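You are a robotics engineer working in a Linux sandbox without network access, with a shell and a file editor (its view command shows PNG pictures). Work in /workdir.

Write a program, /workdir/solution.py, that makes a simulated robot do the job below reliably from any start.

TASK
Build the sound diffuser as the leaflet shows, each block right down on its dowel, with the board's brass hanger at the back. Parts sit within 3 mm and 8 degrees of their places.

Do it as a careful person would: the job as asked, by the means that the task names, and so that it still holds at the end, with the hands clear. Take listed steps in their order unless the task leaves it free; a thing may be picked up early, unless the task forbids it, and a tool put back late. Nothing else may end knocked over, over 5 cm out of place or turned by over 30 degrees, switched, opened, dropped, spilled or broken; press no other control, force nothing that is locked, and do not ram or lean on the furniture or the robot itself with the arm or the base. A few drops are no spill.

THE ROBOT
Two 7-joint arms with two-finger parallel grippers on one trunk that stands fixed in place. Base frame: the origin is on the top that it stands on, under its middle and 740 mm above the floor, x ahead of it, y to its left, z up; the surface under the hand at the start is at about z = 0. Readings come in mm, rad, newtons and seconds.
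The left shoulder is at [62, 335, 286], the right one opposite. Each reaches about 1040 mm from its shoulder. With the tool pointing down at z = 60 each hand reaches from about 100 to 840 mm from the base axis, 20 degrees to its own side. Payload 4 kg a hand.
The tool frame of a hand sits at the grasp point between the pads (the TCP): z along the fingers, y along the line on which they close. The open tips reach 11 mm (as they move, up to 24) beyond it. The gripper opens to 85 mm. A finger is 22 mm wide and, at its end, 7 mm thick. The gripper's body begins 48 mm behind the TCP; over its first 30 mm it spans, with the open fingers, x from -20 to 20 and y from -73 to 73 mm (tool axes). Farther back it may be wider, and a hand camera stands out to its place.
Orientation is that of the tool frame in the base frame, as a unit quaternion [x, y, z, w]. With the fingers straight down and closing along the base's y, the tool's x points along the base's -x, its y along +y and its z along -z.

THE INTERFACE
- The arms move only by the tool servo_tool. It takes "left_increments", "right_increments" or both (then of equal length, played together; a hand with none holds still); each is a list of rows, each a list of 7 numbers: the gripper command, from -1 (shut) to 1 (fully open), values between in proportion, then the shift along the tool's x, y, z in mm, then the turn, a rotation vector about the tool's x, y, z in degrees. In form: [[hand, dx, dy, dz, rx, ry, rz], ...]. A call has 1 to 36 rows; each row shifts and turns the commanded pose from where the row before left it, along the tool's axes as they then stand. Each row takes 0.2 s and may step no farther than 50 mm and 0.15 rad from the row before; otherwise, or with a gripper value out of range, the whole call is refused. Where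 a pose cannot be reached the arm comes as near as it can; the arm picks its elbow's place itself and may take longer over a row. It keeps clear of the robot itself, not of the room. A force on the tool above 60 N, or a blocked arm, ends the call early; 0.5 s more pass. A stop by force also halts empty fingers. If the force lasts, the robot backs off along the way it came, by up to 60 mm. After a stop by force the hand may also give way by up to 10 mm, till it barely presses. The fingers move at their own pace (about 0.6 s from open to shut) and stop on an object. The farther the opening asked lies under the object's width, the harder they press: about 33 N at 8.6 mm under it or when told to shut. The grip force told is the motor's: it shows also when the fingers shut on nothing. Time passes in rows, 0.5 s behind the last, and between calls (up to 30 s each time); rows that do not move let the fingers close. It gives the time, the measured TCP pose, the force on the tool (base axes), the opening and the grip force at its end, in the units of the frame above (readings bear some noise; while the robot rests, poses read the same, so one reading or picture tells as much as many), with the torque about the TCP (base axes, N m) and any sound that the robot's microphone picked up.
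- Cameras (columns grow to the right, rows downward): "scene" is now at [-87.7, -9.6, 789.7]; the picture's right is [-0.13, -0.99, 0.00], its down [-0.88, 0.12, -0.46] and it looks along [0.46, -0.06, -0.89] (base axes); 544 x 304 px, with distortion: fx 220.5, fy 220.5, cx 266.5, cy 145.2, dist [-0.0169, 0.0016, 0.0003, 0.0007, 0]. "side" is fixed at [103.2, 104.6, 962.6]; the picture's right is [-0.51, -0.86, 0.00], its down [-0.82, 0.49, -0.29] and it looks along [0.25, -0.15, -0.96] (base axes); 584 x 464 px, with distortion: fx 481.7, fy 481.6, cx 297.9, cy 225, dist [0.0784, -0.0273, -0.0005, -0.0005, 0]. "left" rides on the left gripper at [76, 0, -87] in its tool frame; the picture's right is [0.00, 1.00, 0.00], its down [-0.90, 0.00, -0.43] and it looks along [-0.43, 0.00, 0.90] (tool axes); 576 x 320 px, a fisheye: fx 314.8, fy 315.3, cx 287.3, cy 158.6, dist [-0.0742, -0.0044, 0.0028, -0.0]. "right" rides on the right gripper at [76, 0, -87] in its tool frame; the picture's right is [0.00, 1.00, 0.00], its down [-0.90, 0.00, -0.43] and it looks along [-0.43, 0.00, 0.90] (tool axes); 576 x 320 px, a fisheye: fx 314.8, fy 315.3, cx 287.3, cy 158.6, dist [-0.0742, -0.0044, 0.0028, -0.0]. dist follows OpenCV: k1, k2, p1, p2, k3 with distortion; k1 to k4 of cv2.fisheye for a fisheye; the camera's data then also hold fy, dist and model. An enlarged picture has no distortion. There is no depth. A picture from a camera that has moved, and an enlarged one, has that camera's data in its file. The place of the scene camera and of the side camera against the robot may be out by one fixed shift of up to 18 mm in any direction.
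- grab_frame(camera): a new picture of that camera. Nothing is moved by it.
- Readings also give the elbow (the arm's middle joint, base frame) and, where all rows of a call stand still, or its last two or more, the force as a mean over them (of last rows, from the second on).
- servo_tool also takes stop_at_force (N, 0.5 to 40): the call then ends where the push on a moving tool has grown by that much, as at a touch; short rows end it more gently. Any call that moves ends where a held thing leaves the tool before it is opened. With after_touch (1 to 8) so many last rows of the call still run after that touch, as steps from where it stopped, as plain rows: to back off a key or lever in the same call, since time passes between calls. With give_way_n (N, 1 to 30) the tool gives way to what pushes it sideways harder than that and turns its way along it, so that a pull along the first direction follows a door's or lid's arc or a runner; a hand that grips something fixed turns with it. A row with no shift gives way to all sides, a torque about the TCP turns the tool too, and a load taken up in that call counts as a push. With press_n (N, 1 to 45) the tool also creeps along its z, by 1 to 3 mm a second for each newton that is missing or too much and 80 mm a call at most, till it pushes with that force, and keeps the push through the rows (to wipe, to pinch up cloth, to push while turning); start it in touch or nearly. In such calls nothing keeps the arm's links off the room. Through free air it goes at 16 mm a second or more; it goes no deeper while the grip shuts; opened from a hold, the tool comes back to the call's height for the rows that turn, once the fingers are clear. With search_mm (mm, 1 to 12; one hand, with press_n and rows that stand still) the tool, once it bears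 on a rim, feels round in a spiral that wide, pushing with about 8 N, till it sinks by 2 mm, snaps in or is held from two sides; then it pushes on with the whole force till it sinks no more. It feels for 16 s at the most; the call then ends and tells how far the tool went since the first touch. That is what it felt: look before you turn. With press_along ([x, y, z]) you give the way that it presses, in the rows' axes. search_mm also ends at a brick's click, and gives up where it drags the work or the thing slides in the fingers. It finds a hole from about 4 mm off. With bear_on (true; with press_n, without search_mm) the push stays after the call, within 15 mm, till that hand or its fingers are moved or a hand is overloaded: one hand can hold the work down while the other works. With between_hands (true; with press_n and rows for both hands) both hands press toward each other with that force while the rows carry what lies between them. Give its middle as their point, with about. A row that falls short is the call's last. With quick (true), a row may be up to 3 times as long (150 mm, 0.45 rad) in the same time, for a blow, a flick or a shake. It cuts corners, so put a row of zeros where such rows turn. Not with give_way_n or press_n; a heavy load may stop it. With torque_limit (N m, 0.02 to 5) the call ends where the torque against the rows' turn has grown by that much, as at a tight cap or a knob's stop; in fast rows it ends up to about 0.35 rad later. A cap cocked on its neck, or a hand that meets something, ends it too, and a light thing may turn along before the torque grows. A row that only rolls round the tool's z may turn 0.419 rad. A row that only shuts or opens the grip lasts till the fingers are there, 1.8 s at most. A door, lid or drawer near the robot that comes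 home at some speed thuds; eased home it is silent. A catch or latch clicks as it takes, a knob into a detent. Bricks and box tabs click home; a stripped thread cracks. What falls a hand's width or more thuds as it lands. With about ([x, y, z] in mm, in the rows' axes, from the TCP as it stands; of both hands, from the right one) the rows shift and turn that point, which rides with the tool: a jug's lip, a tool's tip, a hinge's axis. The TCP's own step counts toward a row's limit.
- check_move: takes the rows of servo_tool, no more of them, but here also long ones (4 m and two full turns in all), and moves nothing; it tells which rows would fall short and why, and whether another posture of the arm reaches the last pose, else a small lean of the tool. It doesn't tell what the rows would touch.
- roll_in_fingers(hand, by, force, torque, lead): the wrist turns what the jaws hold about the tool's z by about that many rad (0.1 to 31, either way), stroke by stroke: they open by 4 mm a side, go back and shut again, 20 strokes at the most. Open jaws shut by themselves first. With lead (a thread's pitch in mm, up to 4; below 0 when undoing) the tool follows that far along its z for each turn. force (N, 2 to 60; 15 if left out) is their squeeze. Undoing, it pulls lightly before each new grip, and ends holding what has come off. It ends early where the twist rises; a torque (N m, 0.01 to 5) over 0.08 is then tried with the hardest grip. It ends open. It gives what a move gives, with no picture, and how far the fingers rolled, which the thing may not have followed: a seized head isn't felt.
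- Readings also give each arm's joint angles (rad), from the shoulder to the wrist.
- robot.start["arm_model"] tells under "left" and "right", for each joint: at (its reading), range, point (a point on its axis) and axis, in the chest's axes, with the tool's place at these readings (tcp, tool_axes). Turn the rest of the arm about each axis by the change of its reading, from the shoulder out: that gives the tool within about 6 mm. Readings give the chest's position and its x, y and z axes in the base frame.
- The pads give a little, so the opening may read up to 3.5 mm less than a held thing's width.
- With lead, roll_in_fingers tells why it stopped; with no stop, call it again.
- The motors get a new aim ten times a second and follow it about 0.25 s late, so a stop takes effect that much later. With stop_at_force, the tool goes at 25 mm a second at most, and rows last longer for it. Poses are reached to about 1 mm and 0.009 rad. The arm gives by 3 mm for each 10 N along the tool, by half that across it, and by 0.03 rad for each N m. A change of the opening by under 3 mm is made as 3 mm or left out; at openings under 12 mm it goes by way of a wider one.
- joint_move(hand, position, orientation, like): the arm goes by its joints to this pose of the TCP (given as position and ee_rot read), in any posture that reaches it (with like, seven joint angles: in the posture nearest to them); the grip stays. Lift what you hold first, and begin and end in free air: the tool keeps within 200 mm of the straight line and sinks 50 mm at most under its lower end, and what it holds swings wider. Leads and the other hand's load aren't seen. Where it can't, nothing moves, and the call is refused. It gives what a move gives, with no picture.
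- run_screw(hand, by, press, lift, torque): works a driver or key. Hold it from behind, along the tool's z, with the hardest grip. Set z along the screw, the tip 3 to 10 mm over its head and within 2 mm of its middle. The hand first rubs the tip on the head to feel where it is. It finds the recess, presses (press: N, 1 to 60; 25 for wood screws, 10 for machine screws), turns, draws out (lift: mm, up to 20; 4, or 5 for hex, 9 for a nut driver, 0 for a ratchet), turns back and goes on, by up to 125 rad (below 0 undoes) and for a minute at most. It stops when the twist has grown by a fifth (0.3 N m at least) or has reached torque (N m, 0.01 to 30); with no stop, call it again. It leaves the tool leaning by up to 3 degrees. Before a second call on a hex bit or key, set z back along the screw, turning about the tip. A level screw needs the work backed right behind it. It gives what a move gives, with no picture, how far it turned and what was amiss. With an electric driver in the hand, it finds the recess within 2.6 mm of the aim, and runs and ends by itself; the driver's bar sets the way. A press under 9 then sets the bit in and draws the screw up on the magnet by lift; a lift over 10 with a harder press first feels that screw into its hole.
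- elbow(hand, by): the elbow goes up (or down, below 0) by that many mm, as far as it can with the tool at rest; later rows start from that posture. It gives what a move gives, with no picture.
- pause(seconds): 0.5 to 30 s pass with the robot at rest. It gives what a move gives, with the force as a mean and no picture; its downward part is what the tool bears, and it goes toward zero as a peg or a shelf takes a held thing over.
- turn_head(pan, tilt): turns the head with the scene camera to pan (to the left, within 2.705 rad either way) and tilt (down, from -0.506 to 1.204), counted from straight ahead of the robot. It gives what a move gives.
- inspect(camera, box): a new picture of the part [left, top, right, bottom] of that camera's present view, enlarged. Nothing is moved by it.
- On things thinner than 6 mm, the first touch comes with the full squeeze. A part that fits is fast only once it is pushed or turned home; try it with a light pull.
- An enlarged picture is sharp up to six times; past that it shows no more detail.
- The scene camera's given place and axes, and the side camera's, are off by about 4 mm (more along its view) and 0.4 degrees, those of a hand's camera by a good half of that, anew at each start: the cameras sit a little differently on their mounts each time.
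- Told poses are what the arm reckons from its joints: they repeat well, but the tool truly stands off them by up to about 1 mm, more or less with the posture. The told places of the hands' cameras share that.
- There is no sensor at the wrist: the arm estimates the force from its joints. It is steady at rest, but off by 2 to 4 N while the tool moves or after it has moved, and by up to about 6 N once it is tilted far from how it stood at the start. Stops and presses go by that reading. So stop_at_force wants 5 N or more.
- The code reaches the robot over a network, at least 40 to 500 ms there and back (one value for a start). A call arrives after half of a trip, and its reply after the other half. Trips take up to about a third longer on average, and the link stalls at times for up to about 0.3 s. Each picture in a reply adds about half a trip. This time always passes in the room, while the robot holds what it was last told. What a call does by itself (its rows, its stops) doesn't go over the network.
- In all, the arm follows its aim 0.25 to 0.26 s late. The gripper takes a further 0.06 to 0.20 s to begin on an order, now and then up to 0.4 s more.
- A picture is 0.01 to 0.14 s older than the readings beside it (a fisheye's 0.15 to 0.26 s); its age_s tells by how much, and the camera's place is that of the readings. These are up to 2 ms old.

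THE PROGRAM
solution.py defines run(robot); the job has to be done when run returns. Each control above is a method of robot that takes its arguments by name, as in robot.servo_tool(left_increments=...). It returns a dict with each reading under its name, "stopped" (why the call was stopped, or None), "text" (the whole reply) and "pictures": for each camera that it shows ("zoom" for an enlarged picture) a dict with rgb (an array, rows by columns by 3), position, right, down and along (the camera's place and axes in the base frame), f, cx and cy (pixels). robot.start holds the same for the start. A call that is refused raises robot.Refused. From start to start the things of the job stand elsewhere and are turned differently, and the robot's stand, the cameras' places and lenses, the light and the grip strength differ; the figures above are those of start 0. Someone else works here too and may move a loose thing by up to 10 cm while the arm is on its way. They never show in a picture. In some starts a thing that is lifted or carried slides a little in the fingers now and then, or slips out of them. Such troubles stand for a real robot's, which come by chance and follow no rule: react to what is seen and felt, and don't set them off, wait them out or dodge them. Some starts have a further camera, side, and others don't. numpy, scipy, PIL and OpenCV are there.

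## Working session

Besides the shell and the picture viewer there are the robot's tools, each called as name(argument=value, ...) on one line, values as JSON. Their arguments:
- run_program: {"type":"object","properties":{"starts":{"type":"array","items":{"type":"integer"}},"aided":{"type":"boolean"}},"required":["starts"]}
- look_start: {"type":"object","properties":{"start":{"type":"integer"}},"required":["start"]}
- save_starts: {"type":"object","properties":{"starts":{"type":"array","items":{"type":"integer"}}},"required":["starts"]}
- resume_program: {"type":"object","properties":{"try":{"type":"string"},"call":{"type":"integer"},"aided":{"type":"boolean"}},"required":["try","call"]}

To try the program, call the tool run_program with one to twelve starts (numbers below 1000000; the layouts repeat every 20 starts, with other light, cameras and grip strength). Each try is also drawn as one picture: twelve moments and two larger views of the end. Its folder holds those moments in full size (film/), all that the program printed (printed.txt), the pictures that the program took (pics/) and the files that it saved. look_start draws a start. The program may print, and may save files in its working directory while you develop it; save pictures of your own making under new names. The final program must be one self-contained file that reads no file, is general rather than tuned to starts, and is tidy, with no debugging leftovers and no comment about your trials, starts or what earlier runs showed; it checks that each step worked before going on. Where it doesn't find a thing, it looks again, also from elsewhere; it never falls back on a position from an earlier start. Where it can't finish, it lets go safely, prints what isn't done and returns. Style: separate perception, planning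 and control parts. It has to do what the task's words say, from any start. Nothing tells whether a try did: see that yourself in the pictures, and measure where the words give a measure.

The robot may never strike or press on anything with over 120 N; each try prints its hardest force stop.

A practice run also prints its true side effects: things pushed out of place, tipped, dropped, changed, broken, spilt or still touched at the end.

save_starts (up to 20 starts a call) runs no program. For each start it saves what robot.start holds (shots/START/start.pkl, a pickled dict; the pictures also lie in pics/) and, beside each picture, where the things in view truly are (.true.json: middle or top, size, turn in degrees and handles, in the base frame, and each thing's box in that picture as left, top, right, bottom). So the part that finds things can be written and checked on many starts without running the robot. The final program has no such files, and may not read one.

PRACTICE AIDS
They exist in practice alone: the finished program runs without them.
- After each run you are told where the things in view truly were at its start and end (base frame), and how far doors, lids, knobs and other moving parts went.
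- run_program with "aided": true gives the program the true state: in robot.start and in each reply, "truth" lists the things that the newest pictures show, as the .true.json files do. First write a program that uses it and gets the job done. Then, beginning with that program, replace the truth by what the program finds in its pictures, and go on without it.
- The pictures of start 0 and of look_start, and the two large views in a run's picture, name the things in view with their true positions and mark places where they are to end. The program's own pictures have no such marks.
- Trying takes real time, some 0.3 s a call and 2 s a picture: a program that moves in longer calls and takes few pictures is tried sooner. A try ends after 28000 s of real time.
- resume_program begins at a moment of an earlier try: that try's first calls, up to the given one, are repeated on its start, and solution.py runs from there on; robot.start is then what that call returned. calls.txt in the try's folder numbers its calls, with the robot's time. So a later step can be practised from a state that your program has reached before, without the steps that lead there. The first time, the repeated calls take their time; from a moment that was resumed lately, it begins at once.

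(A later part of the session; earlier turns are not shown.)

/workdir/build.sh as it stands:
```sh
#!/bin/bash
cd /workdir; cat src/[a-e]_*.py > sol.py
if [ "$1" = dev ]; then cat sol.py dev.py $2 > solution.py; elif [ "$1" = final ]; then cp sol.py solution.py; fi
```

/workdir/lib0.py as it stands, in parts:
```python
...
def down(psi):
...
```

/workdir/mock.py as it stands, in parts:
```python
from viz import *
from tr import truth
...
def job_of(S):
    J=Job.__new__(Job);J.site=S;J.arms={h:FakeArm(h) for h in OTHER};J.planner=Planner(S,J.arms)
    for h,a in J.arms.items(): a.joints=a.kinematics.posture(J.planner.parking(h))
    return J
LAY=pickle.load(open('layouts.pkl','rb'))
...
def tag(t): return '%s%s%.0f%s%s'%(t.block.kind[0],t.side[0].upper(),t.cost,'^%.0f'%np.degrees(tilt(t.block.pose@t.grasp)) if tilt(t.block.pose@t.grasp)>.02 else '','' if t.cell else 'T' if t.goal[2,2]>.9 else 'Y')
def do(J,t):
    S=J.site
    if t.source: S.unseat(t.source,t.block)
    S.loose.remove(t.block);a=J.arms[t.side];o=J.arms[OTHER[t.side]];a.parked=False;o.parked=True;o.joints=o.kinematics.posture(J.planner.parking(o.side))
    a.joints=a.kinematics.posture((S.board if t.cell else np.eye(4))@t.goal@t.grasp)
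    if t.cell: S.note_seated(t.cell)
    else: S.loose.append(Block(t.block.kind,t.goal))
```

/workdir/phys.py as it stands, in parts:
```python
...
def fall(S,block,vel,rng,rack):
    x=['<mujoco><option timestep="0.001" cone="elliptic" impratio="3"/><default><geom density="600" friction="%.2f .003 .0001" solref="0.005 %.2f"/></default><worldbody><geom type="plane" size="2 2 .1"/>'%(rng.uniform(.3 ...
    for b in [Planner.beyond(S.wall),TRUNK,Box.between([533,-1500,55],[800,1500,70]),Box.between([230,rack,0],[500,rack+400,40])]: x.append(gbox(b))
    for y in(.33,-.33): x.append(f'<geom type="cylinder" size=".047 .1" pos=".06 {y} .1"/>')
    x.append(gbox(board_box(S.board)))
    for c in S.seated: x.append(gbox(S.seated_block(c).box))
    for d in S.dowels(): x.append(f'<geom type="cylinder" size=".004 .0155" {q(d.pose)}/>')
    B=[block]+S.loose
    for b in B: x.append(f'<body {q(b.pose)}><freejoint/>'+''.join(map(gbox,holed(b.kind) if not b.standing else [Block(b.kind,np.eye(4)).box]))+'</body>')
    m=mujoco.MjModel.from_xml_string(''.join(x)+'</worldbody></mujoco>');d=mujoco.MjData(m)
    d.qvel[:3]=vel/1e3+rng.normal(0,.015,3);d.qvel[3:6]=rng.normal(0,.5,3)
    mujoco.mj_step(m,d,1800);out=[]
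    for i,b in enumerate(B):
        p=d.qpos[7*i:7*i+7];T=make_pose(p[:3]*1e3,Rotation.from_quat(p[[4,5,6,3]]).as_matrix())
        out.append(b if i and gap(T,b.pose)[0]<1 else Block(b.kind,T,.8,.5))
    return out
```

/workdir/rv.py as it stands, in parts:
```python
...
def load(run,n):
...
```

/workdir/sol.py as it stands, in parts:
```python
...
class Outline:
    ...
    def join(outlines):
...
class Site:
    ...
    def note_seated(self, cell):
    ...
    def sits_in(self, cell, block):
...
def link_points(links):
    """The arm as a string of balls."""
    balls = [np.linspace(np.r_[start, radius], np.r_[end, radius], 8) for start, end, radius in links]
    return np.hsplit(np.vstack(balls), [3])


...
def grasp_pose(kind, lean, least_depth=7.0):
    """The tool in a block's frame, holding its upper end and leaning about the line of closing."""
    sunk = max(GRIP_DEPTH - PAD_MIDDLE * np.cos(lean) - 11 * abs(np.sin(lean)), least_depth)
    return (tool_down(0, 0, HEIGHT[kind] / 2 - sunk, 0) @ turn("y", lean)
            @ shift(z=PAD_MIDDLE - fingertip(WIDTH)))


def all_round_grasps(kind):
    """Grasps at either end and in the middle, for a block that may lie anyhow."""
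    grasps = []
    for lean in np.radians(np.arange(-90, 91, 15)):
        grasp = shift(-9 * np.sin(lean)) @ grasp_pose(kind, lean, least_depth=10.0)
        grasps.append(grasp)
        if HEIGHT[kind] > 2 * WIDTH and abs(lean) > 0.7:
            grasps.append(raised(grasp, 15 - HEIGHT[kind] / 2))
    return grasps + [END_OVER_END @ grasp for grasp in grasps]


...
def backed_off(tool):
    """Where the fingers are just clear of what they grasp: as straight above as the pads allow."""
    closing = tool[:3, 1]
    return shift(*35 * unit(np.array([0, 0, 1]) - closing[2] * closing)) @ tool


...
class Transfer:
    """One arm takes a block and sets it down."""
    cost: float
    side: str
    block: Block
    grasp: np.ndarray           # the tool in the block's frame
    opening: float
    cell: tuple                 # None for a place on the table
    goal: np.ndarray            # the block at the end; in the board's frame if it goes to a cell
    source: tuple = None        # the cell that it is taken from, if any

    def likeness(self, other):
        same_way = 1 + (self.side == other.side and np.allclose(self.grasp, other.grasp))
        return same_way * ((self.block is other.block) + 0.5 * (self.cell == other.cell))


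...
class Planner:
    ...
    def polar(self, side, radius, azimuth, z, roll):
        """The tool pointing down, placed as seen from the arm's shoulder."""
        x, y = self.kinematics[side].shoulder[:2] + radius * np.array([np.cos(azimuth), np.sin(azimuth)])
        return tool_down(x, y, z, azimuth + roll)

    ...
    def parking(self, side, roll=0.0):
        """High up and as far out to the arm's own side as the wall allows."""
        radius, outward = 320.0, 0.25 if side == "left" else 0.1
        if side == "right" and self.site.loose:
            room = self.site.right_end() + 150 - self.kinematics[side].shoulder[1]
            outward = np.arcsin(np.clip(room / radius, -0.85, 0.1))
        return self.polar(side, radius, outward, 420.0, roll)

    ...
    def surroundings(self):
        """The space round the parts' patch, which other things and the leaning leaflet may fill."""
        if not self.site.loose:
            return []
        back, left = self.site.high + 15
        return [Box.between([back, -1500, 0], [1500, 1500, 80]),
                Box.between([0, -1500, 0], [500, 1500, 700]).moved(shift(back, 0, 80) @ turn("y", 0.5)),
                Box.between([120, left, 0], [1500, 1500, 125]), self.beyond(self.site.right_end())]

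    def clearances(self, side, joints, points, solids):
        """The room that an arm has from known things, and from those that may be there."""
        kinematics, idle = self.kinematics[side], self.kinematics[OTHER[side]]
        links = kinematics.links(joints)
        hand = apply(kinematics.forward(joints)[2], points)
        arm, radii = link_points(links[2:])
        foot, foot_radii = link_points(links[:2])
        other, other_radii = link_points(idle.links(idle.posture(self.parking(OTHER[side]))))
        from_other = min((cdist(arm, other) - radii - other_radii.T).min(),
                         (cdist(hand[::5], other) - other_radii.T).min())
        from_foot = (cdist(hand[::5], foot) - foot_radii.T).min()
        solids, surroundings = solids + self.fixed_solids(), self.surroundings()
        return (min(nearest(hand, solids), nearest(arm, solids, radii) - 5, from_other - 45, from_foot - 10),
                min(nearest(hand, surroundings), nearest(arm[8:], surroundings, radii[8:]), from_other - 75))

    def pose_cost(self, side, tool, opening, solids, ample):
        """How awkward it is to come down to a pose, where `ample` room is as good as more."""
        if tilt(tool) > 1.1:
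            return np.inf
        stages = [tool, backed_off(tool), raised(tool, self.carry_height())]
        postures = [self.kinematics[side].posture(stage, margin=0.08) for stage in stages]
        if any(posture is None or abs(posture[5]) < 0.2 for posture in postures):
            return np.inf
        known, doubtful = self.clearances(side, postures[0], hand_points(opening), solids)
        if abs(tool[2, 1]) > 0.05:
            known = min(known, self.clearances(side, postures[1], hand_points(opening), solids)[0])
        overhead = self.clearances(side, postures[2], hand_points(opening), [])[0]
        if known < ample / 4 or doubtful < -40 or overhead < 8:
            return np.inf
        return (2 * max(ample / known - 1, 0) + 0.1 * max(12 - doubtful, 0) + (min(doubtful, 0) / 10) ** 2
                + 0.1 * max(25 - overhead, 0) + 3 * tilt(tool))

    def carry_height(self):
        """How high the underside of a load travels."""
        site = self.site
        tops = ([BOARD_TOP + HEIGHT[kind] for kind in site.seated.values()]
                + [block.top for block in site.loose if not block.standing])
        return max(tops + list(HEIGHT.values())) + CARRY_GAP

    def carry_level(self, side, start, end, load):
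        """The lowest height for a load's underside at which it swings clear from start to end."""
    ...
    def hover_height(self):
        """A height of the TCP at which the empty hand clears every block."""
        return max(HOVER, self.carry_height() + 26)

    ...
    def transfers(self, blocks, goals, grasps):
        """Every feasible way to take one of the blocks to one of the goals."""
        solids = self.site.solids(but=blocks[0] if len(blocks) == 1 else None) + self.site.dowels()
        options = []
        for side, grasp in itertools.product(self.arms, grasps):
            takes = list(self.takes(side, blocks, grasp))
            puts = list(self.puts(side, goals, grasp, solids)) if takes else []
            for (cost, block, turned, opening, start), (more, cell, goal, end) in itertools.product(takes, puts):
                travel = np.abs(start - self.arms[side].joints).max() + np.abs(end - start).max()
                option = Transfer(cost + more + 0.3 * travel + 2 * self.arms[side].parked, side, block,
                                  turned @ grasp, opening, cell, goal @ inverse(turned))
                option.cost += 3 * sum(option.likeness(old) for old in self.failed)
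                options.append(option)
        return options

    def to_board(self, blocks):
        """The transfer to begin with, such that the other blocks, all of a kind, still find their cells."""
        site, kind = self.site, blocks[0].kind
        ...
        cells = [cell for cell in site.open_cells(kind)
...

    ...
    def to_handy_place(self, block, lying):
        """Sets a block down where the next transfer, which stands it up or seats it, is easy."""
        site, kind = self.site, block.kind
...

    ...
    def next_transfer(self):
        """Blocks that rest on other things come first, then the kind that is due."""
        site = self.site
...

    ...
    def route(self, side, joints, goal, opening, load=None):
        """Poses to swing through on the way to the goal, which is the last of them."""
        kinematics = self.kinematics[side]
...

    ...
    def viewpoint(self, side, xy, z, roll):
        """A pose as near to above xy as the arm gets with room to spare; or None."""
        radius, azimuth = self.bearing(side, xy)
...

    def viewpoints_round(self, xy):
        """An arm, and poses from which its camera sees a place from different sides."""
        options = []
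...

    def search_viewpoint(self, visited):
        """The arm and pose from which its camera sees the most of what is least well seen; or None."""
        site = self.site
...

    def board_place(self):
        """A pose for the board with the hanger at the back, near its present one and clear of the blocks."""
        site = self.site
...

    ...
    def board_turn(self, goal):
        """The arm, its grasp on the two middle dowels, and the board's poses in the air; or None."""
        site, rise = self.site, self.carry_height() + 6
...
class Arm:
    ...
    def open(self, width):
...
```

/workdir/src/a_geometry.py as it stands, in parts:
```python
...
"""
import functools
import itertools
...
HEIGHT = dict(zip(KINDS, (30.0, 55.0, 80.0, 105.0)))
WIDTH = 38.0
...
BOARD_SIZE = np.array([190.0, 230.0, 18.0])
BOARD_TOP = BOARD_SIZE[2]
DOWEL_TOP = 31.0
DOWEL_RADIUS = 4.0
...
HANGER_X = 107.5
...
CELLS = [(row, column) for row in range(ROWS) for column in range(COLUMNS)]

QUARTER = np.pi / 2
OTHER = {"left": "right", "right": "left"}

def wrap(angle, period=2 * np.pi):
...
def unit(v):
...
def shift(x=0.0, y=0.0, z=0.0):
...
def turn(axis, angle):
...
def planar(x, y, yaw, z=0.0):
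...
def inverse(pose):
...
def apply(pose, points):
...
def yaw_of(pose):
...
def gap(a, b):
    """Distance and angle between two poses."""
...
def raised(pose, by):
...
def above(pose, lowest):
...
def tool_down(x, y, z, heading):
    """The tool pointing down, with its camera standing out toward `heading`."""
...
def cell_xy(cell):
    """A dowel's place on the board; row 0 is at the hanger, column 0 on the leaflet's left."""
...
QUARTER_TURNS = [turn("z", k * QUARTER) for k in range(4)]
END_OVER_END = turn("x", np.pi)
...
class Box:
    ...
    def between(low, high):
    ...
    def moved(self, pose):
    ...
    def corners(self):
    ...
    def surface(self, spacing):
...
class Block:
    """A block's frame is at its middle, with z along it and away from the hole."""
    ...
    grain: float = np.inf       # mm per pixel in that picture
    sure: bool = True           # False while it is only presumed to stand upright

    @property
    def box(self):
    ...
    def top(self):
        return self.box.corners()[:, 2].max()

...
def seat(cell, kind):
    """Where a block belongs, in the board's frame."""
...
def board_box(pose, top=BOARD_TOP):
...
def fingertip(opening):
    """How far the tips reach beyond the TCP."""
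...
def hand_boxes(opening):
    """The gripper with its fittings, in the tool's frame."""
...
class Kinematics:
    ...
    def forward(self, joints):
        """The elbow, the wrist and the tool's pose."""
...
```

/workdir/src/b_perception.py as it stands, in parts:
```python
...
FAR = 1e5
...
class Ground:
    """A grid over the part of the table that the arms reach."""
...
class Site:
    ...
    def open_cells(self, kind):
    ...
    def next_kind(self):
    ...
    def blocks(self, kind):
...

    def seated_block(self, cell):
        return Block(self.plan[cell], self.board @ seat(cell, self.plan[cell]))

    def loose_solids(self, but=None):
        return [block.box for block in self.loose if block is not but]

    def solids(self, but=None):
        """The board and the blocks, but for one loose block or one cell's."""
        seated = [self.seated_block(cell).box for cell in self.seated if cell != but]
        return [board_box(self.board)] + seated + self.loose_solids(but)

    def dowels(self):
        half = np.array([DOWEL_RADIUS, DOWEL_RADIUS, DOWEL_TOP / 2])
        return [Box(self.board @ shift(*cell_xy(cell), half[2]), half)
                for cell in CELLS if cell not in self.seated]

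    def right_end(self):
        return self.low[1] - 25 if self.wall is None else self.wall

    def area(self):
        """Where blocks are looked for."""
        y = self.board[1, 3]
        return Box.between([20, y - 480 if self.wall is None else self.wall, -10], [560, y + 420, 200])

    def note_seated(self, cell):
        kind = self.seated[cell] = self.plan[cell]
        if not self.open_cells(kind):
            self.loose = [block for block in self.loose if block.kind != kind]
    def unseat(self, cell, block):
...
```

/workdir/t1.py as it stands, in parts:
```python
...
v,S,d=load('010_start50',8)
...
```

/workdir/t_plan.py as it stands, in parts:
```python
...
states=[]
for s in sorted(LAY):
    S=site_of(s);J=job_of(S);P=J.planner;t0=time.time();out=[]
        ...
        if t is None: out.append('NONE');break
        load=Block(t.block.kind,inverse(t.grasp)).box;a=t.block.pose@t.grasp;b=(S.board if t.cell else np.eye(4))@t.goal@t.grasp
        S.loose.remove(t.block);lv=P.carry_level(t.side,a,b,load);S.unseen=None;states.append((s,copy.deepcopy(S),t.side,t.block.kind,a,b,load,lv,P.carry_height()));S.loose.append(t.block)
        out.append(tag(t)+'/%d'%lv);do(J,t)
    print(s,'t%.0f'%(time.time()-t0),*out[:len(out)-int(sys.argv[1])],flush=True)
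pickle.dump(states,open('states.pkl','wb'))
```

```bash
cd /workdir && kill -- -$(cat /tmp/bash_jobs.1000/9e0ffe3f143a/pid); cat > src/c_planning.py <<'E'
# ======================================================================================
# Planning
# ======================================================================================

GRIP_DEPTH = 19.5           # how far the tips reach down a block: they clear one that is a size shorter
PAD_MIDDLE = 8.0            # from the tip to the middle of the part of the pad that holds
HOVER = 165.0               # a height of the TCP at which the empty hand clears every block
CARRY_GAP = 16.0            # between a load and the tallest thing that it may pass over
WIDE, NARROW = 56.0, 47.0   # openings round a block
BOARD_OPENING = 60.0
BOARD_GRIP_Z = 40.5
TRUNK = Box.between([-110, -40, 0], [45, 40, 330])
MAST = Box.between([-140, -50, 330], [-30, 50, 850])
TABLE = Box.between([-500, -1500, -100], [1500, 1500, 0])

# Costs, on a scale on which an easy transfer has about 1.
EXTRA_TRANSFER = 7.0
UNSEATING = 16.0
AWKWARD = 12.0


@functools.lru_cache(maxsize=None)
def hand_points(opening):
    return np.vstack([box.surface(6 if box.pose[2, 3] > -20 else 14) for box in hand_boxes(opening)])


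def link_points(links):
    """The arm as a string of balls."""
    ends = np.array([[[*start, radius], [*end, radius]] for start, end, radius in links])
    share = np.linspace(0, 1, 8)[:, None]
    balls = (ends[:, :1] * (1 - share) + ends[:, 1:] * share).reshape(-1, 4)
    return balls[:, :3], balls[:, 3]


def distances(points, boxes, radius=0.0, within=30.0):
    """How far points or balls are from each box, up to `within`."""
    middle = points.mean(axis=0)
    reach = np.linalg.norm(points - middle, axis=1).max() + np.max(radius) + within
    return np.array([min((box.distance(points) - radius).min(), within) if box.distance(middle) < reach
                     else within for box in boxes])


def nearest(points, boxes, radius=0.0, within=30.0):
    return distances(points, boxes, radius, within).min(initial=within)


def tightness(room, ample):
    """The cost of having so little room, where `ample` is as good as more."""
    return 2 * max(ample / room - 1, 0) if room > ample / 4 else np.inf


def grasp_pose(kind, lean, least_depth=7.0):
    """The tool in a block's frame, holding its upper end and leaning about the line of closing."""
    sunk = max(GRIP_DEPTH - PAD_MIDDLE * np.cos(lean) - 11 * abs(np.sin(lean)), least_depth)
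    return (tool_down(0, 0, HEIGHT[kind] / 2 - sunk, 0) @ turn("y", lean)
            @ shift(z=PAD_MIDDLE - fingertip(WIDTH)))


def all_round_grasps(kind):
    """Grasps at either end and in the middle, for a block that may lie anyhow."""
    grasps = []
    for lean in np.radians(np.arange(-90, 91, 15)):
        grasp = shift(-9 * np.sin(lean)) @ grasp_pose(kind, lean, least_depth=10.0)
        grasps.append(grasp)
        if HEIGHT[kind] > 2 * WIDTH and abs(lean) > 0.7:
            grasps.append(raised(grasp, 15 - HEIGHT[kind] / 2))
    return grasps + [END_OVER_END @ grasp for grasp in grasps]


def righting_grasps(kind):
    """Grasps that fit a block both as it lies and as it stands."""
    return [grasp for grasp in all_round_grasps(kind) if 0.5 < tilt(grasp) < 1.1]


def backed_off(tool):
    """Where the fingers are just clear of what they grasp: as straight above as the pads allow."""
    closing = tool[:3, 1]
    return shift(*35 * unit(np.array([0, 0, 1]) - closing[2] * closing)) @ tool


def tilt(tool):
    return np.arccos(np.clip(-tool[2, 2], -1, 1))


@dataclass
class Transfer:
    """One arm takes a block and sets it down."""
    cost: float
    side: str
    block: Block
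    grasp: np.ndarray           # the tool in the block's frame
    opening: float
    obstacles: list             # blocks that have to go before the hand fits there
    cell: tuple = None          # None for a place on the table
    goal: np.ndarray = None     # the block at the end; in the board's frame if it goes to a cell

    def likeness(self, other):
        same_block = np.abs(self.block.xy - other.block.xy).max() < 12
        same_cell = self.cell is not None and self.cell == other.cell
        same_way = self.side == other.side and gap(*(t.block.pose @ t.grasp for t in (self, other)))[1] < 0.3
        return (1 + same_way) * (same_block + 0.5 * same_cell)


def cheapest(transfers):
    return min(transfers, key=lambda transfer: transfer.cost, default=None)


def first_easy(transfers):
    """The first transfer that is not awkward, else the least awkward one; None stands for no way."""
    awkward = []
    for transfer in filter(None, transfers):
        if transfer.cost < AWKWARD:
            return transfer
        awkward.append(transfer)
    return cheapest(awkward)


class Reach:
    """Where the arms can go, and how much room they have there."""

    def __init__(self, site, arms):
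        self.site, self.arms = site, arms
        self.kinematics = {side: arm.kinematics for side, arm in arms.items()}
        self._parked = {}

    def polar(self, side, radius, azimuth, z, roll):
        """The tool pointing down, placed as seen from the arm's shoulder."""
        x, y = self.kinematics[side].shoulder[:2] + radius * np.array([np.cos(azimuth), np.sin(azimuth)])
        return tool_down(x, y, z, azimuth + roll)

    def bearing(self, side, xy):
        x, y = xy - self.kinematics[side].shoulder[:2]
        return np.hypot(x, y), np.arctan2(y, x)

    def roll(self, side, tool):
        return np.clip(wrap(yaw_of(tool) - self.bearing(side, tool[:2, 3])[1]), -2.9, 2.9)

    def parking(self, side, roll=0.0):
        """High up and as far out to the arm's own side as the wall allows."""
        radius, outward = 320.0, 0.25 if side == "left" else 0.1
        if side == "right" and self.site.mapped:
            room = self.site.right_end() + 150 - self.kinematics[side].shoulder[1]
            outward = np.arcsin(np.clip(room / radius, -0.85, 0.1))
        return self.polar(side, radius, outward, 420.0, roll)

    def parked_links(self, side):
        key, kinematics = (side, self.site.right_end()), self.kinematics[side]
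        if key not in self._parked:
            self._parked[key] = link_points(kinematics.links(kinematics.posture(self.parking(side))))
        return self._parked[key]

    def fixed_solids(self):
        walls = [] if self.site.wall is None else [self.beyond(self.site.wall)]
        return [TABLE, TRUNK, MAST] + walls

    @staticmethod
    def beyond(y):
        return Box.between([-500, y - 500, -100], [1500, y, 1500])

    def surroundings(self):
        """The space round the parts' patch, which other things and the leaning leaflet may fill."""
        if not self.site.mapped:
            return []
        back, left = self.site.high + 15
        return [Box.between([back, -1500, 0], [1500, 1500, 80]),
                Box.between([0, -1500, 0], [500, 1500, 700]).moved(shift(back, 0, 80) @ turn("y", 0.5)),
                Box.between([120, left, 0], [1500, 1500, 125]), self.beyond(self.site.right_end())]

    def clearances(self, side, joints, points, solids):
        """The room that an arm has from known things, and from those that may be there."""
        kinematics = self.kinematics[side]
        links = kinematics.links(joints)
        hand = apply(kinematics.forward(joints)[2], points)
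        (arm, radii), (foot, foot_radii) = link_points(links[2:]), link_points(links[:2])
        other, other_radii = self.parked_links(OTHER[side])
        from_other = min((cdist(arm, other) - radii[:, None] - other_radii).min(),
                         (cdist(hand[::5], other) - other_radii).min())
        from_foot = (cdist(hand[::5], foot) - foot_radii).min()
        solids, surroundings = solids + self.fixed_solids(), self.surroundings()
        return (min(nearest(hand, solids), nearest(arm, solids, radii) - 5, from_other - 45, from_foot - 10),
                min(nearest(hand, surroundings), nearest(arm[8:], surroundings, radii[8:]), from_other - 65))

    def pose_cost(self, side, tool, opening, solids, ample):
        """How awkward it is to come down to a pose, where `ample` room is as good as more."""
        points = hand_points(opening)
        if tilt(tool) > 1.1 or (points @ tool[2, :3]).min() + tool[2, 3] < ample / 4:
            return np.inf
        postures = []
        for stage in (tool, backed_off(tool), raised(tool, self.carry_height())):
            postures.append(self.kinematics[side].posture(stage, margin=0.08))
            if postures[-1] is None or abs(postures[-1][5]) < 0.2:
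                return np.inf
        known, doubtful = self.clearances(side, postures[0], points, solids)
        if known < ample / 4 or doubtful < -40:
            return np.inf
        overhead = self.clearances(side, postures[2], points[::3], [])[0]
        return (tightness(known, ample) + tightness(overhead, 25.0) / 2 + 3 * tilt(tool)
                + 0.1 * max(12 - doubtful, 0) + (min(doubtful, 0) / 10) ** 2)

    def taken_up(self, side, tool, opening):
        """The hand at a pose and on its last stretch there, with the forearm, as balls."""
        kinematics, points = self.kinematics[side], hand_points(opening)
        arm, radii = link_points(kinematics.links(kinematics.posture(tool))[3:])
        hand = np.vstack([apply(tool, points), apply(backed_off(tool), points[points[:, 2] > -35][::2])])
        return np.vstack([hand, arm]), np.r_[np.zeros(len(hand)), radii + 5]

    def carry_height(self):
        """How high the underside of a load travels."""
        tops = ([BOARD_TOP + HEIGHT[kind] for kind in self.site.seated.values()]
                + [block.top for block in self.site.loose if block.pose[2, 3] > 54])
        return max(tops + list(HEIGHT.values())) + CARRY_GAP

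    def hover_height(self):
        """A height of the TCP at which the empty hand clears every block."""
        return max(HOVER, self.carry_height() + 26)

    def aloft(self, tool, load=None):
        """The tool's pose, raised till the hand and its load clear every block."""
        if load is None:
            tool = above(tool, self.hover_height())
        points = np.vstack([hand_points(WIDTH)] + ([load.box.corners()] if load else []))
        return raised(tool, max(self.carry_height() - apply(tool, points)[:, 2].min(), 0))

    def route(self, side, goal):
        """Poses to swing through on the way to the goal, which is the last of them."""
        arm, kinematics = self.arms[side], self.kinematics[side]
        points = np.vstack([hand_points(round(arm.opening))[::2]] + ([arm.load.box.surface(15)] if arm.load else []))
        solids = self.site.solids() if self.site.board is not None else []

        def room(posture):
            return np.minimum(self.clearances(side, posture, points, solids), 12.0)

        start = kinematics.forward(arm.joints)[2]
        needed = np.minimum(room(arm.joints), room(kinematics.posture(goal))) - 3
        (r0, a0), (r1, a1) = (self.bearing(side, pose[:2, 3]) for pose in (start, goal))
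        r0, r1 = np.clip([r0, r1], 290, 660)
        rolls = [self.roll(side, pose) for pose in (start, goal)]
        top = max(start[2, 3], goal[2, 3])
        inward = -0.4 if side == "left" else 0.5
        detours = [[], [self.polar(side, (r0 + r1) / 2, (a0 + a1) / 2, top + 20, np.mean(rolls))],
                   [self.polar(side, r1, a1, top + 20, rolls[0])], [self.polar(side, r0, a0, top + 20, rolls[1])],
                   [raised(start, 60), raised(goal, 60)],
                   [self.polar(side, 380, inward, max(top, 300), roll) for roll in rolls]]
        best, best_lack = [goal], np.inf
        for detour in detours:
            postures = [arm.joints] + [kinematics.posture(pose) for pose in detour + [goal]]
            if any(posture is None for posture in postures):
                continue
            path = np.vstack([np.linspace(a, b, 3 + int(np.abs(a - b).max() / 0.15))
                              for a, b in zip(postures, postures[1:])])
            lack = np.maximum(needed - np.min([room(posture) for posture in path], axis=0), 0) @ [1, 0.3]
            if lack < best_lack:
                best, best_lack = detour + [goal], lack
            if lack == 0:
                break
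        return best

    def is_free(self, side, tool):
        posture = self.kinematics[side].posture(tool, margin=0.08)
        return posture is not None and min(self.clearances(side, posture, hand_points(85), self.site.solids())) > 12

    def viewpoint(self, side, xy, z, roll):
        """A pose as near to above xy as the arm gets with room to spare; or None."""
        radius, azimuth = self.bearing(side, xy)
        tool = self.polar(side, np.clip(radius, 300, 660), azimuth, z, roll)
        return tool if self.is_free(side, tool) else None

    def aimed_at(self, side, point, azimuth, elevation):
        """A pose from which a hand's camera sees a point from that direction; or None."""
        toward = (turn("z", azimuth) @ turn("y", -elevation))[:3, 0]
        tool = tool_down(0, 0, 0, azimuth) @ turn("y", elevation - QUARTER + CAMERA_SLANT)
        tool[:3, 3] = point - tool[:3, :3] @ CAMERA_PLACE
        distance = (self.hover_height() + 15 - tool[2, 3]) / toward[2]
        tool = shift(*distance * toward) @ tool
        return tool if self.is_free(side, tool) else None

    def viewpoints_round(self, xy):
        """An arm, and poses from which its camera sees a place from different sides."""
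        options = []
        for side, arm in self.arms.items():
            radius, azimuth = self.bearing(side, xy)
            rolls = np.array([2.3, 0.8, -0.8, -2.3]) * np.copysign(1, self.roll(side, arm.pose))
            inward, poses = unit(self.site.board[:2, 3] - [100, 0] - xy), []
            for roll in rolls:
                aside = 35 * np.array([np.cos(azimuth + roll), np.sin(azimuth + roll)])
                tries = (self.viewpoint(side, xy + aside + by * inward, self.hover_height() + 45, roll)
                         for by in (0, 35, 70, 105))
                poses += itertools.islice((pose for pose in tries if pose is not None), 1)
            options.append((len(poses) - abs(radius - 450) / 150 - 0.3 * arm.parked, side, poses))
        return max(options, key=lambda option: option[0])[1:]

    def search_viewpoint(self, visited):
        """The arm and pose from which its camera sees the most of what is least well seen; or None."""
        site = self.site
        weights = site.unseen[::3, ::3].flatten()
        spots = np.c_[Ground.XY[::3, ::3].reshape(-1, 2), np.full(len(weights), 10.0)]
        weights *= Box.between([80, site.right_end(), 0], [*site.high + 30, 20]).distance(spots) < 0
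        for solid in site.solids() + [TRUNK]:
            weights *= solid.distance(spots) > 20
        options = []
        for side, radius, azimuth, roll in itertools.product(
                self.arms, (300, 430), np.arange(-1.5, 1.6, 0.3), (0.0, -1.4, 1.4)):
            tool = self.polar(side, radius, azimuth, 250.0, roll)
            middle = apply(tool, [-30, 0, 240])
            if all(np.linalg.norm(middle - other) > 70 for other in visited):
                options.append((weights @ (np.linalg.norm(spots - middle, axis=1) < 170), side, tool, middle))
        for _, side, tool, middle in sorted(options, key=lambda option: -option[0]):
            if self.is_free(side, tool):
                visited.append(middle)
                return side, tool
        return None


class Planner:
    """Chooses what to move next, by which grasp and where to."""

    def __init__(self, site, reach):
        self.site, self.reach = site, reach
        self.failed = []            # transfers that did not work

    def next_transfer(self):
        """Blocks that rest on other things come first, then the kind that is due."""
        site = self.site
        propped = sorted((block for block in site.loose if not block.flat), key=lambda block: -block.pose[2, 3])
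        due = sorted(site.blocks(site.next_kind()), key=lambda block: -block.pose[2, 2])
        standing = [block for block in due if block.standing]
        urgent = itertools.chain(*map(self.ways_on, propped))
        regular = itertools.chain(map(self.to_board, [standing] if standing else []), *map(self.ways_on, due))
        return first_easy(map(self.first_step, urgent)) or first_easy(map(self.first_step, regular))

    def ways_on(self, block):
        """Yields transfers that take a block nearer to its place, the longest stride first."""
        if block.kind == self.site.next_kind():
            yield block.pose[2, 2] > 0.7 and self.to_board([block])
            yield self.to_handy_place(block, lying=False)
        if not block.standing:
            yield self.to_table(block, lying=False)
            yield self.to_handy_place(block, lying=True)
        if not block.flat or block.pose[2, 2] < -0.5:
            yield self.to_table(block, lying=True)

    def first_step(self, transfer, waiting=()):
        """The transfer itself, or one that takes an obstacle out of its way; or None."""
        if not transfer or not transfer.obstacles:
            return transfer
        waiting += (transfer,)
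        moving = [other.block.pose for other in waiting]
        for block in transfer.obstacles if len(waiting) < 3 else []:
            if not any(np.allclose(block.pose, pose) for pose in moving):
                for lying in [False] if block.pose[2, 2] > 0.9 else [False, True]:
                    step = self.first_step(self.to_table(block, lying, waiting), waiting)
                    if step:
                        return replace(step, cost=max(step.cost, transfer.cost))
        return None

    def takes(self, side, block, grasp):
        """Yields the first half of each transfer that an arm can begin with this grasp."""
        site, reach = self.site, self.reach
        others, ample = site.all_blocks(but=block), 12.0 if block.standing else 6.0
        for turned in QUARTER_TURNS:
            tool, best = block.pose @ turned @ grasp, None
            for opening, cost in ((NARROW, 1.5), (WIDE, 0.0)):
                cost += reach.pose_cost(side, tool, opening, [board_box(site.board)] + site.dowels(block.xy), ample)
                if cost == np.inf:
                    break
                points, radii = reach.taken_up(side, tool, opening)
                gaps = distances(points, [other.box for other in others], radii, ample)
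                hits = [other for other, room in zip(others, gaps) if room <= ample / 4]
                cost += tightness(gaps[gaps > ample / 4].min(initial=ample), ample)
                cost += sum(UNSEATING if other.cell else EXTRA_TRANSFER for other in hits)
                if best is None or cost < best.cost:
                    best = Transfer(cost, side, block, turned @ grasp, opening, sorted(hits, key=lambda b: -b.top))
            if best:
                yield best

    def puts(self, side, goals, grasp, solids):
        """Yields the cost, cell and tool's pose, in the goal's frame, for each way to a (cell, pose)."""
        site = self.site
        for (cell, goal), turned in itertools.product(goals, QUARTER_TURNS):
            tool = site.frame_of(cell) @ goal @ turned @ grasp
            cost = self.reach.pose_cost(side, tool, NARROW, solids, 5.0 if cell else 10.0)
            if cost < np.inf:
                blind = max(board_box(site.board, 600).distance(apply(tool, [75, 0, 0])), 0) if cell else 0
                yield cost + blind / 30, cell, goal @ turned @ grasp, self.reach.kinematics[side].posture(tool)

    def transfers(self, blocks, goals, grasps):
        """Every feasible way to take one of the blocks to one of the goals."""
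        solids = self.site.solids(but=blocks[0] if len(blocks) == 1 else None) + self.site.dowels()
        options = []
        for (side, arm), grasp in itertools.product(self.reach.arms.items(), grasps):
            if not any(tilt(goal @ turned @ grasp) < 1.1 for _, goal in goals[:1] for turned in QUARTER_TURNS):
                continue
            takes = [take for block in blocks for take in self.takes(side, block, grasp)]
            puts = list(self.puts(side, goals, grasp, solids)) if takes else []
            for take in takes:
                start = arm.kinematics.posture(take.block.pose @ take.grasp)
                for cost, cell, tool, end in puts:
                    travel = np.abs(start - arm.joints).max() + np.abs(end - start).max()
                    option = replace(take, cell=cell, goal=tool @ inverse(take.grasp))
                    option.cost += cost + 0.3 * travel + 2 * arm.parked
                    option.cost += 3 * sum(option.likeness(old) for old in self.failed)
                    options.append(option)
        return options

    def to_board(self, blocks):
        """The transfer to begin with, such that the other blocks, all of a kind, still find their cells."""
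        site, kind = self.site, blocks[0].kind
        others = site.loose_solids(but=blocks[0] if len(blocks) == 1 else None)
        shaft = Box.between([-WIDTH / 2, -WIDTH / 2, BOARD_TOP], [WIDTH / 2, WIDTH / 2, 200]).surface(10)
        cells = [cell for cell in site.open_cells(kind)
                 if nearest(apply(site.board @ shift(*cell_xy(cell)), shaft), others) > 0]
        goals = [(cell, seat(cell, kind)) for cell in cells]
        costs, best, chosen = np.full((len(blocks), len(cells)), 1e3), {}, []
        for lean in np.radians([0, 10, 20, 30, 40]):
            for option in self.transfers(blocks, goals, [grasp_pose(kind, a) for a in {lean, -lean}]):
                pair = blocks.index(option.block), cells.index(option.cell)
                if option.cost < costs[pair]:
                    costs[pair], best[pair] = option.cost, option
            chosen = [best[pair] for pair in zip(*linear_sum_assignment(costs)) if pair in best]
            if chosen and len(chosen) == min(costs.shape) and cheapest(chosen).cost < 6 + 3 * lean:
                break
        return cheapest([option for option in chosen if not option.obstacles and option.cost < AWKWARD] or chosen)

    def table_goals(self, block, lying, waiting=()):
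        """Poses for a block at a few roomy places on the table, out of the way of waiting transfers."""
        site = self.site
        spots = Ground.XY[::4, ::4].reshape(-1, 2)
        spots = spots[((spots > [130, site.low[1] + 30]) & (spots < site.high - 50)).all(axis=1)]
        points = np.c_[spots, np.full(len(spots), 10.0)]
        feet = [Box(shift(*arm.shoulder[:2]), np.full(3, 60.0)) for arm in self.reach.kinematics.values()]
        room = np.min([solid.distance(points) for solid in site.solids(but=block) + feet + [TRUNK]], axis=0)
        for other in waiting:
            for pose in (other.block.pose, site.frame_of(other.cell) @ other.goal):
                balls, radii = self.reach.taken_up(other.side, pose @ other.grasp, other.opening)
                low = balls[:, 2] - radii < HEIGHT[block.kind] + 12
                room = np.minimum(room, (cdist(spots, balls[low, :2]) - radii[low]).min(axis=1, initial=FAR))
        merit = np.minimum(room, 80) - 0.05 * np.linalg.norm(spots - block.xy, axis=1)
        merit[room < 12 + np.hypot(WIDTH, HEIGHT[block.kind] if lying else WIDTH) / 2] = -FAR
        rest = shift(z=WIDTH / 2) @ turn("y", QUARTER) if lying else shift(z=HEIGHT[block.kind] / 2)
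        goals = []
        for _ in range(7):
            if merit.max() > -FAR:
                spot = spots[merit.argmax()]
                merit[np.linalg.norm(spots - spot, axis=1) < 70] = -FAR
                goals += [(None, planar(*spot, k * np.pi / 4) @ rest) for k in range(8 if lying else 2)]
        return goals

    def to_table(self, block, lying, waiting=()):
        options = self.transfers([block], self.table_goals(block, lying, waiting), all_round_grasps(block.kind))
        return cheapest([option for option in options if not any(t.block in option.obstacles for t in waiting)])

    def to_handy_place(self, block, lying):
        """Sets a block down where the next transfer, which stands it up or seats it, is easy."""
        kind, by_goal = block.kind, {}
        for option in self.transfers([block], self.table_goals(block, lying), all_round_grasps(kind)):
            goal = option.goal
            key = np.round(np.r_[goal[:3, 3], 9 * goal[:3, 2], 9 * np.abs(goal[0, :3]).sum()])
            by_goal.setdefault(tuple(key), []).append(option)
        firsts = {Block(kind, first.goal): first for first in map(cheapest, by_goal.values())}
        if not firsts:
            return None
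        site = copy.copy(self.site)
        site.loose = [other for other in site.loose if other is not block]
        if lying:
            goals, grasps = self.table_goals(block, lying=False), righting_grasps(kind)
        else:
            goals = [(cell, seat(cell, kind)) for cell in site.open_cells(kind)]
            grasps = [grasp_pose(kind, lean) for lean in np.radians([0, -20, 20])]
        seconds = Planner(site, self.reach).transfers(list(firsts), goals, grasps)
        best = min(seconds, key=lambda second: second.cost + firsts[second.block].cost, default=None)
        return best and replace(firsts[best.block], cost=np.hypot(firsts[best.block].cost, best.cost))

    def board_place(self):
        """A pose for the board with the hanger at the back, near its present one and clear of the blocks."""
        site = self.site
        outline = np.vstack([board_box(np.eye(4)).surface(12), [HANGER_X + 14, 0, 2]])
        solids = site.loose_solids() + self.reach.surroundings()

        def merit(offset):
            room = nearest(outline + np.r_[site.board[:2, 3] + offset, 0], solids, within=18.0)
            return room - 0.12 * np.linalg.norm(offset)

        offset = max(itertools.product(np.arange(-48, 49, 6.0), repeat=2), key=merit)
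        return shift(*site.board[:2, 3] + offset)

    def board_turn(self, goal):
        """The arm, its grasp on the two middle dowels, and the board's poses in the air; or None."""
        site, reach = self.site, self.reach
        rise, sweep = reach.carry_height() + 6, np.hypot(*BOARD_SIZE[:2]) / 2
        spot = min(goal[0, 3], site.high[0] + 20 - sweep), goal[1, 3]
        stations = [raised(site.board, rise), planar(*spot, yaw_of(site.board), rise),
                    planar(*spot, 0, rise), raised(goal, rise)]
        options = []
        for side, heading in itertools.product(reach.kinematics, (QUARTER, -QUARTER)):
            grasp = tool_down(0, 0, BOARD_GRIP_Z, heading)
            cost = sum(reach.pose_cost(side, pose @ grasp, BOARD_OPENING, site.loose_solids(), 12.0)
                       for pose in (site.board, goal))
            postures = [reach.kinematics[side].posture(pose @ grasp, margin=0.1) for pose in stations]
            if cost < np.inf and all(posture is not None for posture in postures):
                options.append((cost + np.abs(np.diff(postures, axis=0)).max(axis=1).sum(), side, grasp))
        return (*min(options, key=lambda option: option[0])[1:], stations) if options else None


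E
python - <<'E'
p='src/a_geometry.py';s=open(p).read()
s=s.replace("import functools","import copy\nimport functools")
s=s.replace("""presumed to stand upright
""","""presumed to stand upright
    cell: tuple = None          # where it is seated, if it is
""")
s=s.replace("""QUARTER = np.pi / 2
""","""CAMERA_PLACE = np.array([76.0, 0.0, -87.0])     # of a hand's camera, in the tool's frame
CAMERA_SLANT = 0.25         # from the tool's z to a line of sight that passes the fingers

QUARTER = np.pi / 2
""")
s=s.replace("        return self.box.corners()[:, 2].max()","        return self.pose[2, 3] + np.abs(self.pose[2, :3]) @ self.box.half")
open(p,'w').write(s)
p='src/b_perception.py';s=open(p).read()
a=s.index("    def seated_block(self");b=s.index("    def right_end")
s=s[:a]+'''    def seated_block(self, cell):
        return Block(self.plan[cell], self.board @ seat(cell, self.plan[cell]), cell=cell)

    def frame_of(self, cell):
        return self.board if cell else np.eye(4)

    def all_blocks(self, but=None):
        seated = [self.seated_block(cell) for cell in self.seated if not but or cell != but.cell]
        return seated + [block for block in self.loose if block is not but]

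    def loose_solids(self, but=None):
        return [block.box for block in self.loose if block is not but]

    def solids(self, but=None):
        return [board_box(self.board)] + [block.box for block in self.all_blocks(but)]

    def dowels(self, near=None):
        """The bare dowels; all of them, or those within a hand's reach of a place."""
        half = np.array([DOWEL_RADIUS, DOWEL_RADIUS, DOWEL_TOP / 2])
        poses = [self.board @ shift(*cell_xy(cell), half[2]) for cell in CELLS if cell not in self.seated]
        return [Box(pose, half) for pose in poses if near is None or np.hypot(*pose[:2, 3] - near) < 120]

    @property
    def mapped(self):
        return self.low[0] < self.high[0]

'''+s[b:]
open(p,'w').write(s)
s=open('mock.py').read()
s=s.replace("J.planner=Planner(S,J.arms)","J.reach=Reach(S,J.arms);J.planner=Planner(S,J.reach)").replace("J.planner.parking","J.reach.parking").replace("if t.source: S.unseat(t.source,t.block)\n    S.loose.remove(t.block);","S.seated.pop(t.block.cell) if t.block.cell else S.loose.remove(t.block)\n    ")
s=s.replace("from viz import *","import os;os.environ['OMP_NUM_THREADS']=os.environ['OPENBLAS_NUM_THREADS']='1'\nfrom viz import *")
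open('mock.py','w').write(s)
s=open('t_plan.py').read()
s=s.replace("lv=P.carry_level(t.side,a,b,load);","").replace(",load,lv,P.carry_height()",",inverse(t.grasp)").replace("+'/%d'%lv","").replace("sorted(LAY)","list(map(int,sys.argv[2:])) or sorted(LAY)").replace("pickle.dump(states","sys.argv[2:] or pickle.dump(states")
open('t_plan.py','w').write(s)
E
sed -i 's/Planner.beyond/Reach.beyond/' phys.py; ./build.sh; timeout 250 python -m cProfile -s tottime t_plan.py 8 17 19 | head -28 | cut -c1-200
```

```text
17 t16 cR3 cR2^10 cR5^20 cR3^30 tR12T cR5^40 oR1 oR2 oR2 oL3 oL2 tL0 tL0
19 t28 cR3 cR2^10 cR2^20 tR11T cR5^30 oR13^15T cR6^40 oR0 oL3 oR5^20 oR4 oR8^20 tR0 tR0
         20607699 function calls (20576350 primitive calls) in 45.425 seconds

   Ordered by: internal time

   ncalls  tottime  percall  cumtime  percall filename:lineno(function)
  2445614   13.957    0.000   13.957    0.000 {method 'reduce' of 'numpy.ufunc' objects}
   868910    9.793    0.000   26.602    0.000 sol.py:157(distance)
   935875    3.624    0.000    8.872    0.000 _linalg.py:2623(norm)
    53595    1.296    0.000   30.963    0.001 sol.py:1092(distances)
    32705    1.194    0.000    2.059    0.000 sol.py:259(posture)
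   654746    1.156    0.000    1.602    0.000 _twodim_base_impl.py:176(eye)
   330835    1.125    0.000    1.917    0.000 sol.py:59(turn)
    38477    0.737    0.000    0.737    0.000 {built-in method scipy.spatial._distance_pybind.cdist_euclidean}
    27836    0.681    0.000    2.324    0.000 sol.py:251(forward)
    27836    0.531    0.000    1.191    0.000 sol.py:1084(link_points)
     5442    0.504    0.000    1.134    0.000 sol.py:948(dowels)
    12823    0.482    0.000   31.664    0.002 sol.py:1226(clearances)
    64186    0.458    0.000    0.805    0.000 sol.py:137(between)
   952624    0.454    0.000    8.932    0.000 {method 'max' of 'numpy.ndarray' objects}
    51659    0.389    0.000    0.424    0.000 sol.py:91(apply)
   392903    0.360    0.000    0.360    0.000 {built-in method numpy.array}
    28112    0.360    0.000    0.547    0.000 function_base.py:26(linspace)
   320740    0.357    0.000    1.155    0.000 sol.py:53(shift)
    84071    0.344    0.000    0.390    0.000 sol.py:122(cell_xy)
    11102    0.320    0.000   34.342    0.003 sol.py:1240(pose_cost)
   656932    0.300    0.000    0.300    0.000 {built-in method numpy.zeros}bash: kill: (-3524) - No such process
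```

```bash
cd /workdir && python - <<'E'
p='src/c_planning.py';s=open(p).read()
a=s.index("    middle = points.mean(axis=0)\n");b=s.index("def nearest(")
s=s[:a]+'''    found = np.full(len(boxes), within)
    if boxes:
        poses, half = np.array([box.pose for box in boxes]), np.array([box.half for box in boxes])[..., None]
        axes, middles, points = poses[:, :3, :3].transpose(0, 2, 1), poses[:, :3, 3:], points.T.copy()
        low, high = points.min(axis=1, keepdims=True), points.max(axis=1, keepdims=True)
        apart = np.abs(axes @ ((low + high) / 2 - middles)) - np.abs(axes) @ (high - low) / 2 - half
        near = apart.max(axis=(1, 2)) < within + np.max(radius)
        beyond = np.abs(axes[near] @ (points - middles[near])) - half[near]
        signed = np.sqrt((np.maximum(beyond, 0) ** 2).sum(axis=1)) + np.minimum(beyond.max(axis=1), 0)
        found[near] = (signed - radius).min(axis=1, initial=within)
    return found


'''+s[b:]
open(p,'w').write(s)
E
./build.sh; cat > t_drop.py <<'E'
from mock import *
from phys import fall
states=pickle.load(open('states.pkl','rb'));rng=np.random.default_rng(1);out=[];C=Counter()
for i in range(400):
    s,S,side,kind,a,b,load=copy.deepcopy(states[rng.integers(len(states))]);J=job_of(S);K=J.arms[side].kinematics;L=Block(kind,load)
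    A,B=J.reach.aloft(a,L),J.reach.aloft(b,L);qa,qb=K.posture(A,0),K.posture(B,0);u=rng.uniform();f=rng.uniform()
    if u<.3: T=raised(a,(.5+f/2)*(A-a)[2,3]);v=np.array([0,0,100.]);ph='lift'
    elif u<.8: T=K.forward(qa+f*(qb-qa))[2];v=(K.forward(qa+(f+.01)*(qb-qa))[2]-T)[:3,3]*100/max(1.5,np.abs(qb-qa).max()/.6);ph='swing'
    else: T=raised(b,(.3+f*.7)*(B-b)[2,3]);T[:2,3]+=rng.normal(0,1,2);v=np.zeros(3);ph='down'
    R=fall(S,Block(kind,T@load),v,rng,S.rack);new=[r for r in R if r not in S.loose];S.loose=R
    cells=[c for c in S.open_cells(kind) if S.sits_in(c,R[0])]
    if cells: S.loose=R[1:];S.note_seated(cells[0]);res='seated'
    else: res='+'.join(['stand' if r.standing else 'head' if r.flat and r.pose[2,2]<-.9 else 'lie' if r.flat else 'board' if board_box(S.board,400).distance(r.pose[:3,3])<0 else 'prop' for r in new if r is R[0] or not r.standing])
    C[ph,res if '+' not in res else 'multi']+=1
    if res not in('seated','stand'): out.append((s,kind,res,S))
print(sorted(C.items()));pickle.dump(out,open('heaps.pkl','wb'));print(len(out))
E
timeout 500 python t_plan.py 13 && timeout 300 python t_drop.py
```

```text
0 t6 cL3 cL2^10 cL4^10 cR5^20 oR9^15T cR2^10 oR0 oR1
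1 t5 cR3 cR0 cR2^10 cR3^20 cR4^30 oR0 oR0
2 t7 cL4 cL3 cR6^20 cR11^40 oR14^30T cR9^40 oR0 oR1
3 t5 cL3 cL1^10 cL2 cL3^20 cR5^20 oR0 oR0
4 t7 cR7^10 cR2^10 cR4^30 cL9^30 oR13^60T cR4^20 oR0 oR4^30
7 t6 cR3 cR1 cR4^30 cR5^40 cR8^20 oR0 oR1
8 t12 cR3 cR1 cL4^10 oL9T cL2^10 tR19T oR12^15T cR5^30 oR1 oR1^10
9 t5 cR3 cR1 cR4^30 cR4^30 cR7^30 oR1 oR1
10 t4 cR3 cR4^30 cR4 cR4^30 cR5^40 oR1 oR0
11 t4 cR3 cR2^10 cL3 cL2^20 cL4^20 oL0 oR3
13 t4 cL3 cL1 cR5^10 cL8^20 cL3 oL0 oL1
14 t4 cL3 cL1 cL2^10 cL4^30 cR6^30 oR0 oR0
15 t5 cR3 cR3^20 cL4 cL4^20 cR8^30 oR0 oR1
16 t7 cL3 cL2 cL3^20 cL5^30 tL8^15T cL1 oL0 oL0
17 t5 cR3 cR2^10 cR5^20 cR3^30 tR12T cR5^40 oR1 oR2
18 t4 cL3 cL1 cL1^10 cR3 cR4^30 oR0 oR0
19 t9 cR3 cR2^10 cR2^20 tR11T cR5^30 oR13^15T cR6^40 oR0 oL3
[(('down', 'board'), 31), (('down', 'head'), 3), (('down', 'lie'), 2), (('down', 'prop'), 17), (('down', 'seated'), 19), (('down', 'stand'), 1), (('lift', 'lie'), 32), (('lift', 'prop'), 11), (('lift', 'stand'), 95), (('swing', 'board'), 35), (('swing', 'head'), 10), (('swing', 'lie'), 77), (('swing', 'prop'), 24), (('swing', 'seated'), 1), (('swing', 'stand'), 42)]
242
```

```bash
cd /workdir && cat > t_heap.py <<'E'
from mock import *
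from multiprocessing import Pool
H=pickle.load(open('heaps.pkl','rb'))
def one(i):
    s,kind,res,S=copy.deepcopy(H[i]);J=job_of(S);out=[];t0=time.time();b=S.loose[0];ok=False;mx=0
    while len(out)<12:
        if all(x.standing for x in S.loose): ok=True;break
        t=J.planner.next_transfer()
        if t is None: out.append('NONE');break
        out.append(tag(t)+'u'*bool(t.block.cell));mx=max(mx,t.cost);do(J,t)
    line='%d L%d %s %s %s %s t%.0f %s'%(i,s,kind,res,b.pose[:3,3].round(),(b.pose[:3,2]*100).round(),time.time()-t0,' '.join(out))
    return ok,res,mx,line
if __name__=='__main__':
    I=eval(sys.argv[1]);C=Counter()
    with open('heap.out','w') as f:
      for ok,res,mx,line in Pool(2).imap(one,I):
        C[res,ok]+=1;print(ok,line,file=f,flush=True)
        if not ok or len(I)<15: print(line,flush=True)
    print(sorted(C.items()))
E
timeout 560 python t_heap.py 'range(90)'; head -24 heap.out
```

```text
[(('board', True), 24), (('head', True), 2), (('lie', True), 41), (('prop', True), 23)]
True 0 L9 black prop [303.  78.  29.] [  4.  98. -19.] t9 bL8^11Y bL6^30T
True 1 L10 teal board [ 386. -307.   80.] [-42. -60.  68.] t1 tR8^60T
True 2 L1 black board [428. -26.  67.] [99. 10.  0.] t10 bR10^15Y bR7^30T
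True 3 L19 teal lie [ 436. -404.   19.] [100.   5.  -0.] t5 tL3 bR12T tR9Y tR6^30T
True 4 L10 teal board [ 269. -328.   81.] [-5. 64. 76.] t0 tR7^40
True 5 L19 teal prop [ 330. -210.   43.] [ 7. 60. 80.] t0 tR4^37
True 6 L0 teal prop [ 383. -239.   44.] [ 3. 47. 88.] t0 tR7^8
True 7 L14 black lie [ 338. -198.   19.] [-96. -28.  -0.] t7 bL2 bL0 bL0 bR4 bR6Y bR6^30T
True 8 L1 cream prop [ 321. -167.   35.] [ 4. 97. 24.] t1 cR8^31T
True 9 L2 orange board [ 402. -267.   47.] [-62.  67. -40.] t7 oL9^9Y oL3^20 oR3 oR4 oR6^45T
True 10 L17 orange prop [ 287. -159.   42.] [  2. -39.  92.] t0 oR4^4
True 11 L7 black lie [392. 100.  19.] [-92.  40.  -0.] t2 bR3 bR1 bR6^30T
True 12 L8 orange board [362. -91.  70.] [29.  0. 96.] t0 oR3^17
True 13 L2 orange lie [ 215. -391.   19.] [-74. -67.  -0.] t2 cR11^40 oR0 oR1 oR1 oR4 oR15^30Y oL15^60T
True 14 L9 teal lie [ 377. -269.   19.] [-16. -99.  -0.] t1 tR2 tR1 tR0 tR7 tR7^30T
True 15 L9 black prop [483. -40.  31.] [ 97.   1. -24.] t7 bL9^1Y bL1 bR3 bR2 bR6^30T
True 16 L13 teal lie [501. -17.  19.] [  4. 100.  -0.] t13 tR2 tR0 tR1 tR5 tR11Y tR6^45T
True 17 L16 black prop [ 387. -163.   48.] [-32. -81. -49.] t6 bR9^27Y bR1 bR1 bR1 bR0 bR6^30T
True 18 L9 black board [387. -76.  86.] [-50. -78.  36.] t3 bR7^9T
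True 19 L19 orange head [ 271. -436.   27.] [  -0.   -0. -100.] t4 oR10^30 oR6^45Y oR6Y oR6^30T
True 20 L1 teal lie [ 328. -331.   19.] [-100.    3.   -0.] t4 tL2 tL1 tR3 tR0 tR6Y tR6^45T
True 21 L0 black lie [ 269. -234.   19.] [33. 94. -0.] t2 bL2 bL1 bL0 bR3 bR11^30T
True 22 L18 orange board [357. -27.  57.] [-24.   5.  97.] t0 oR3^14
True 23 L4 teal board [360.  51.  80.] [56.  8. 83.] t0 tL4^34
```

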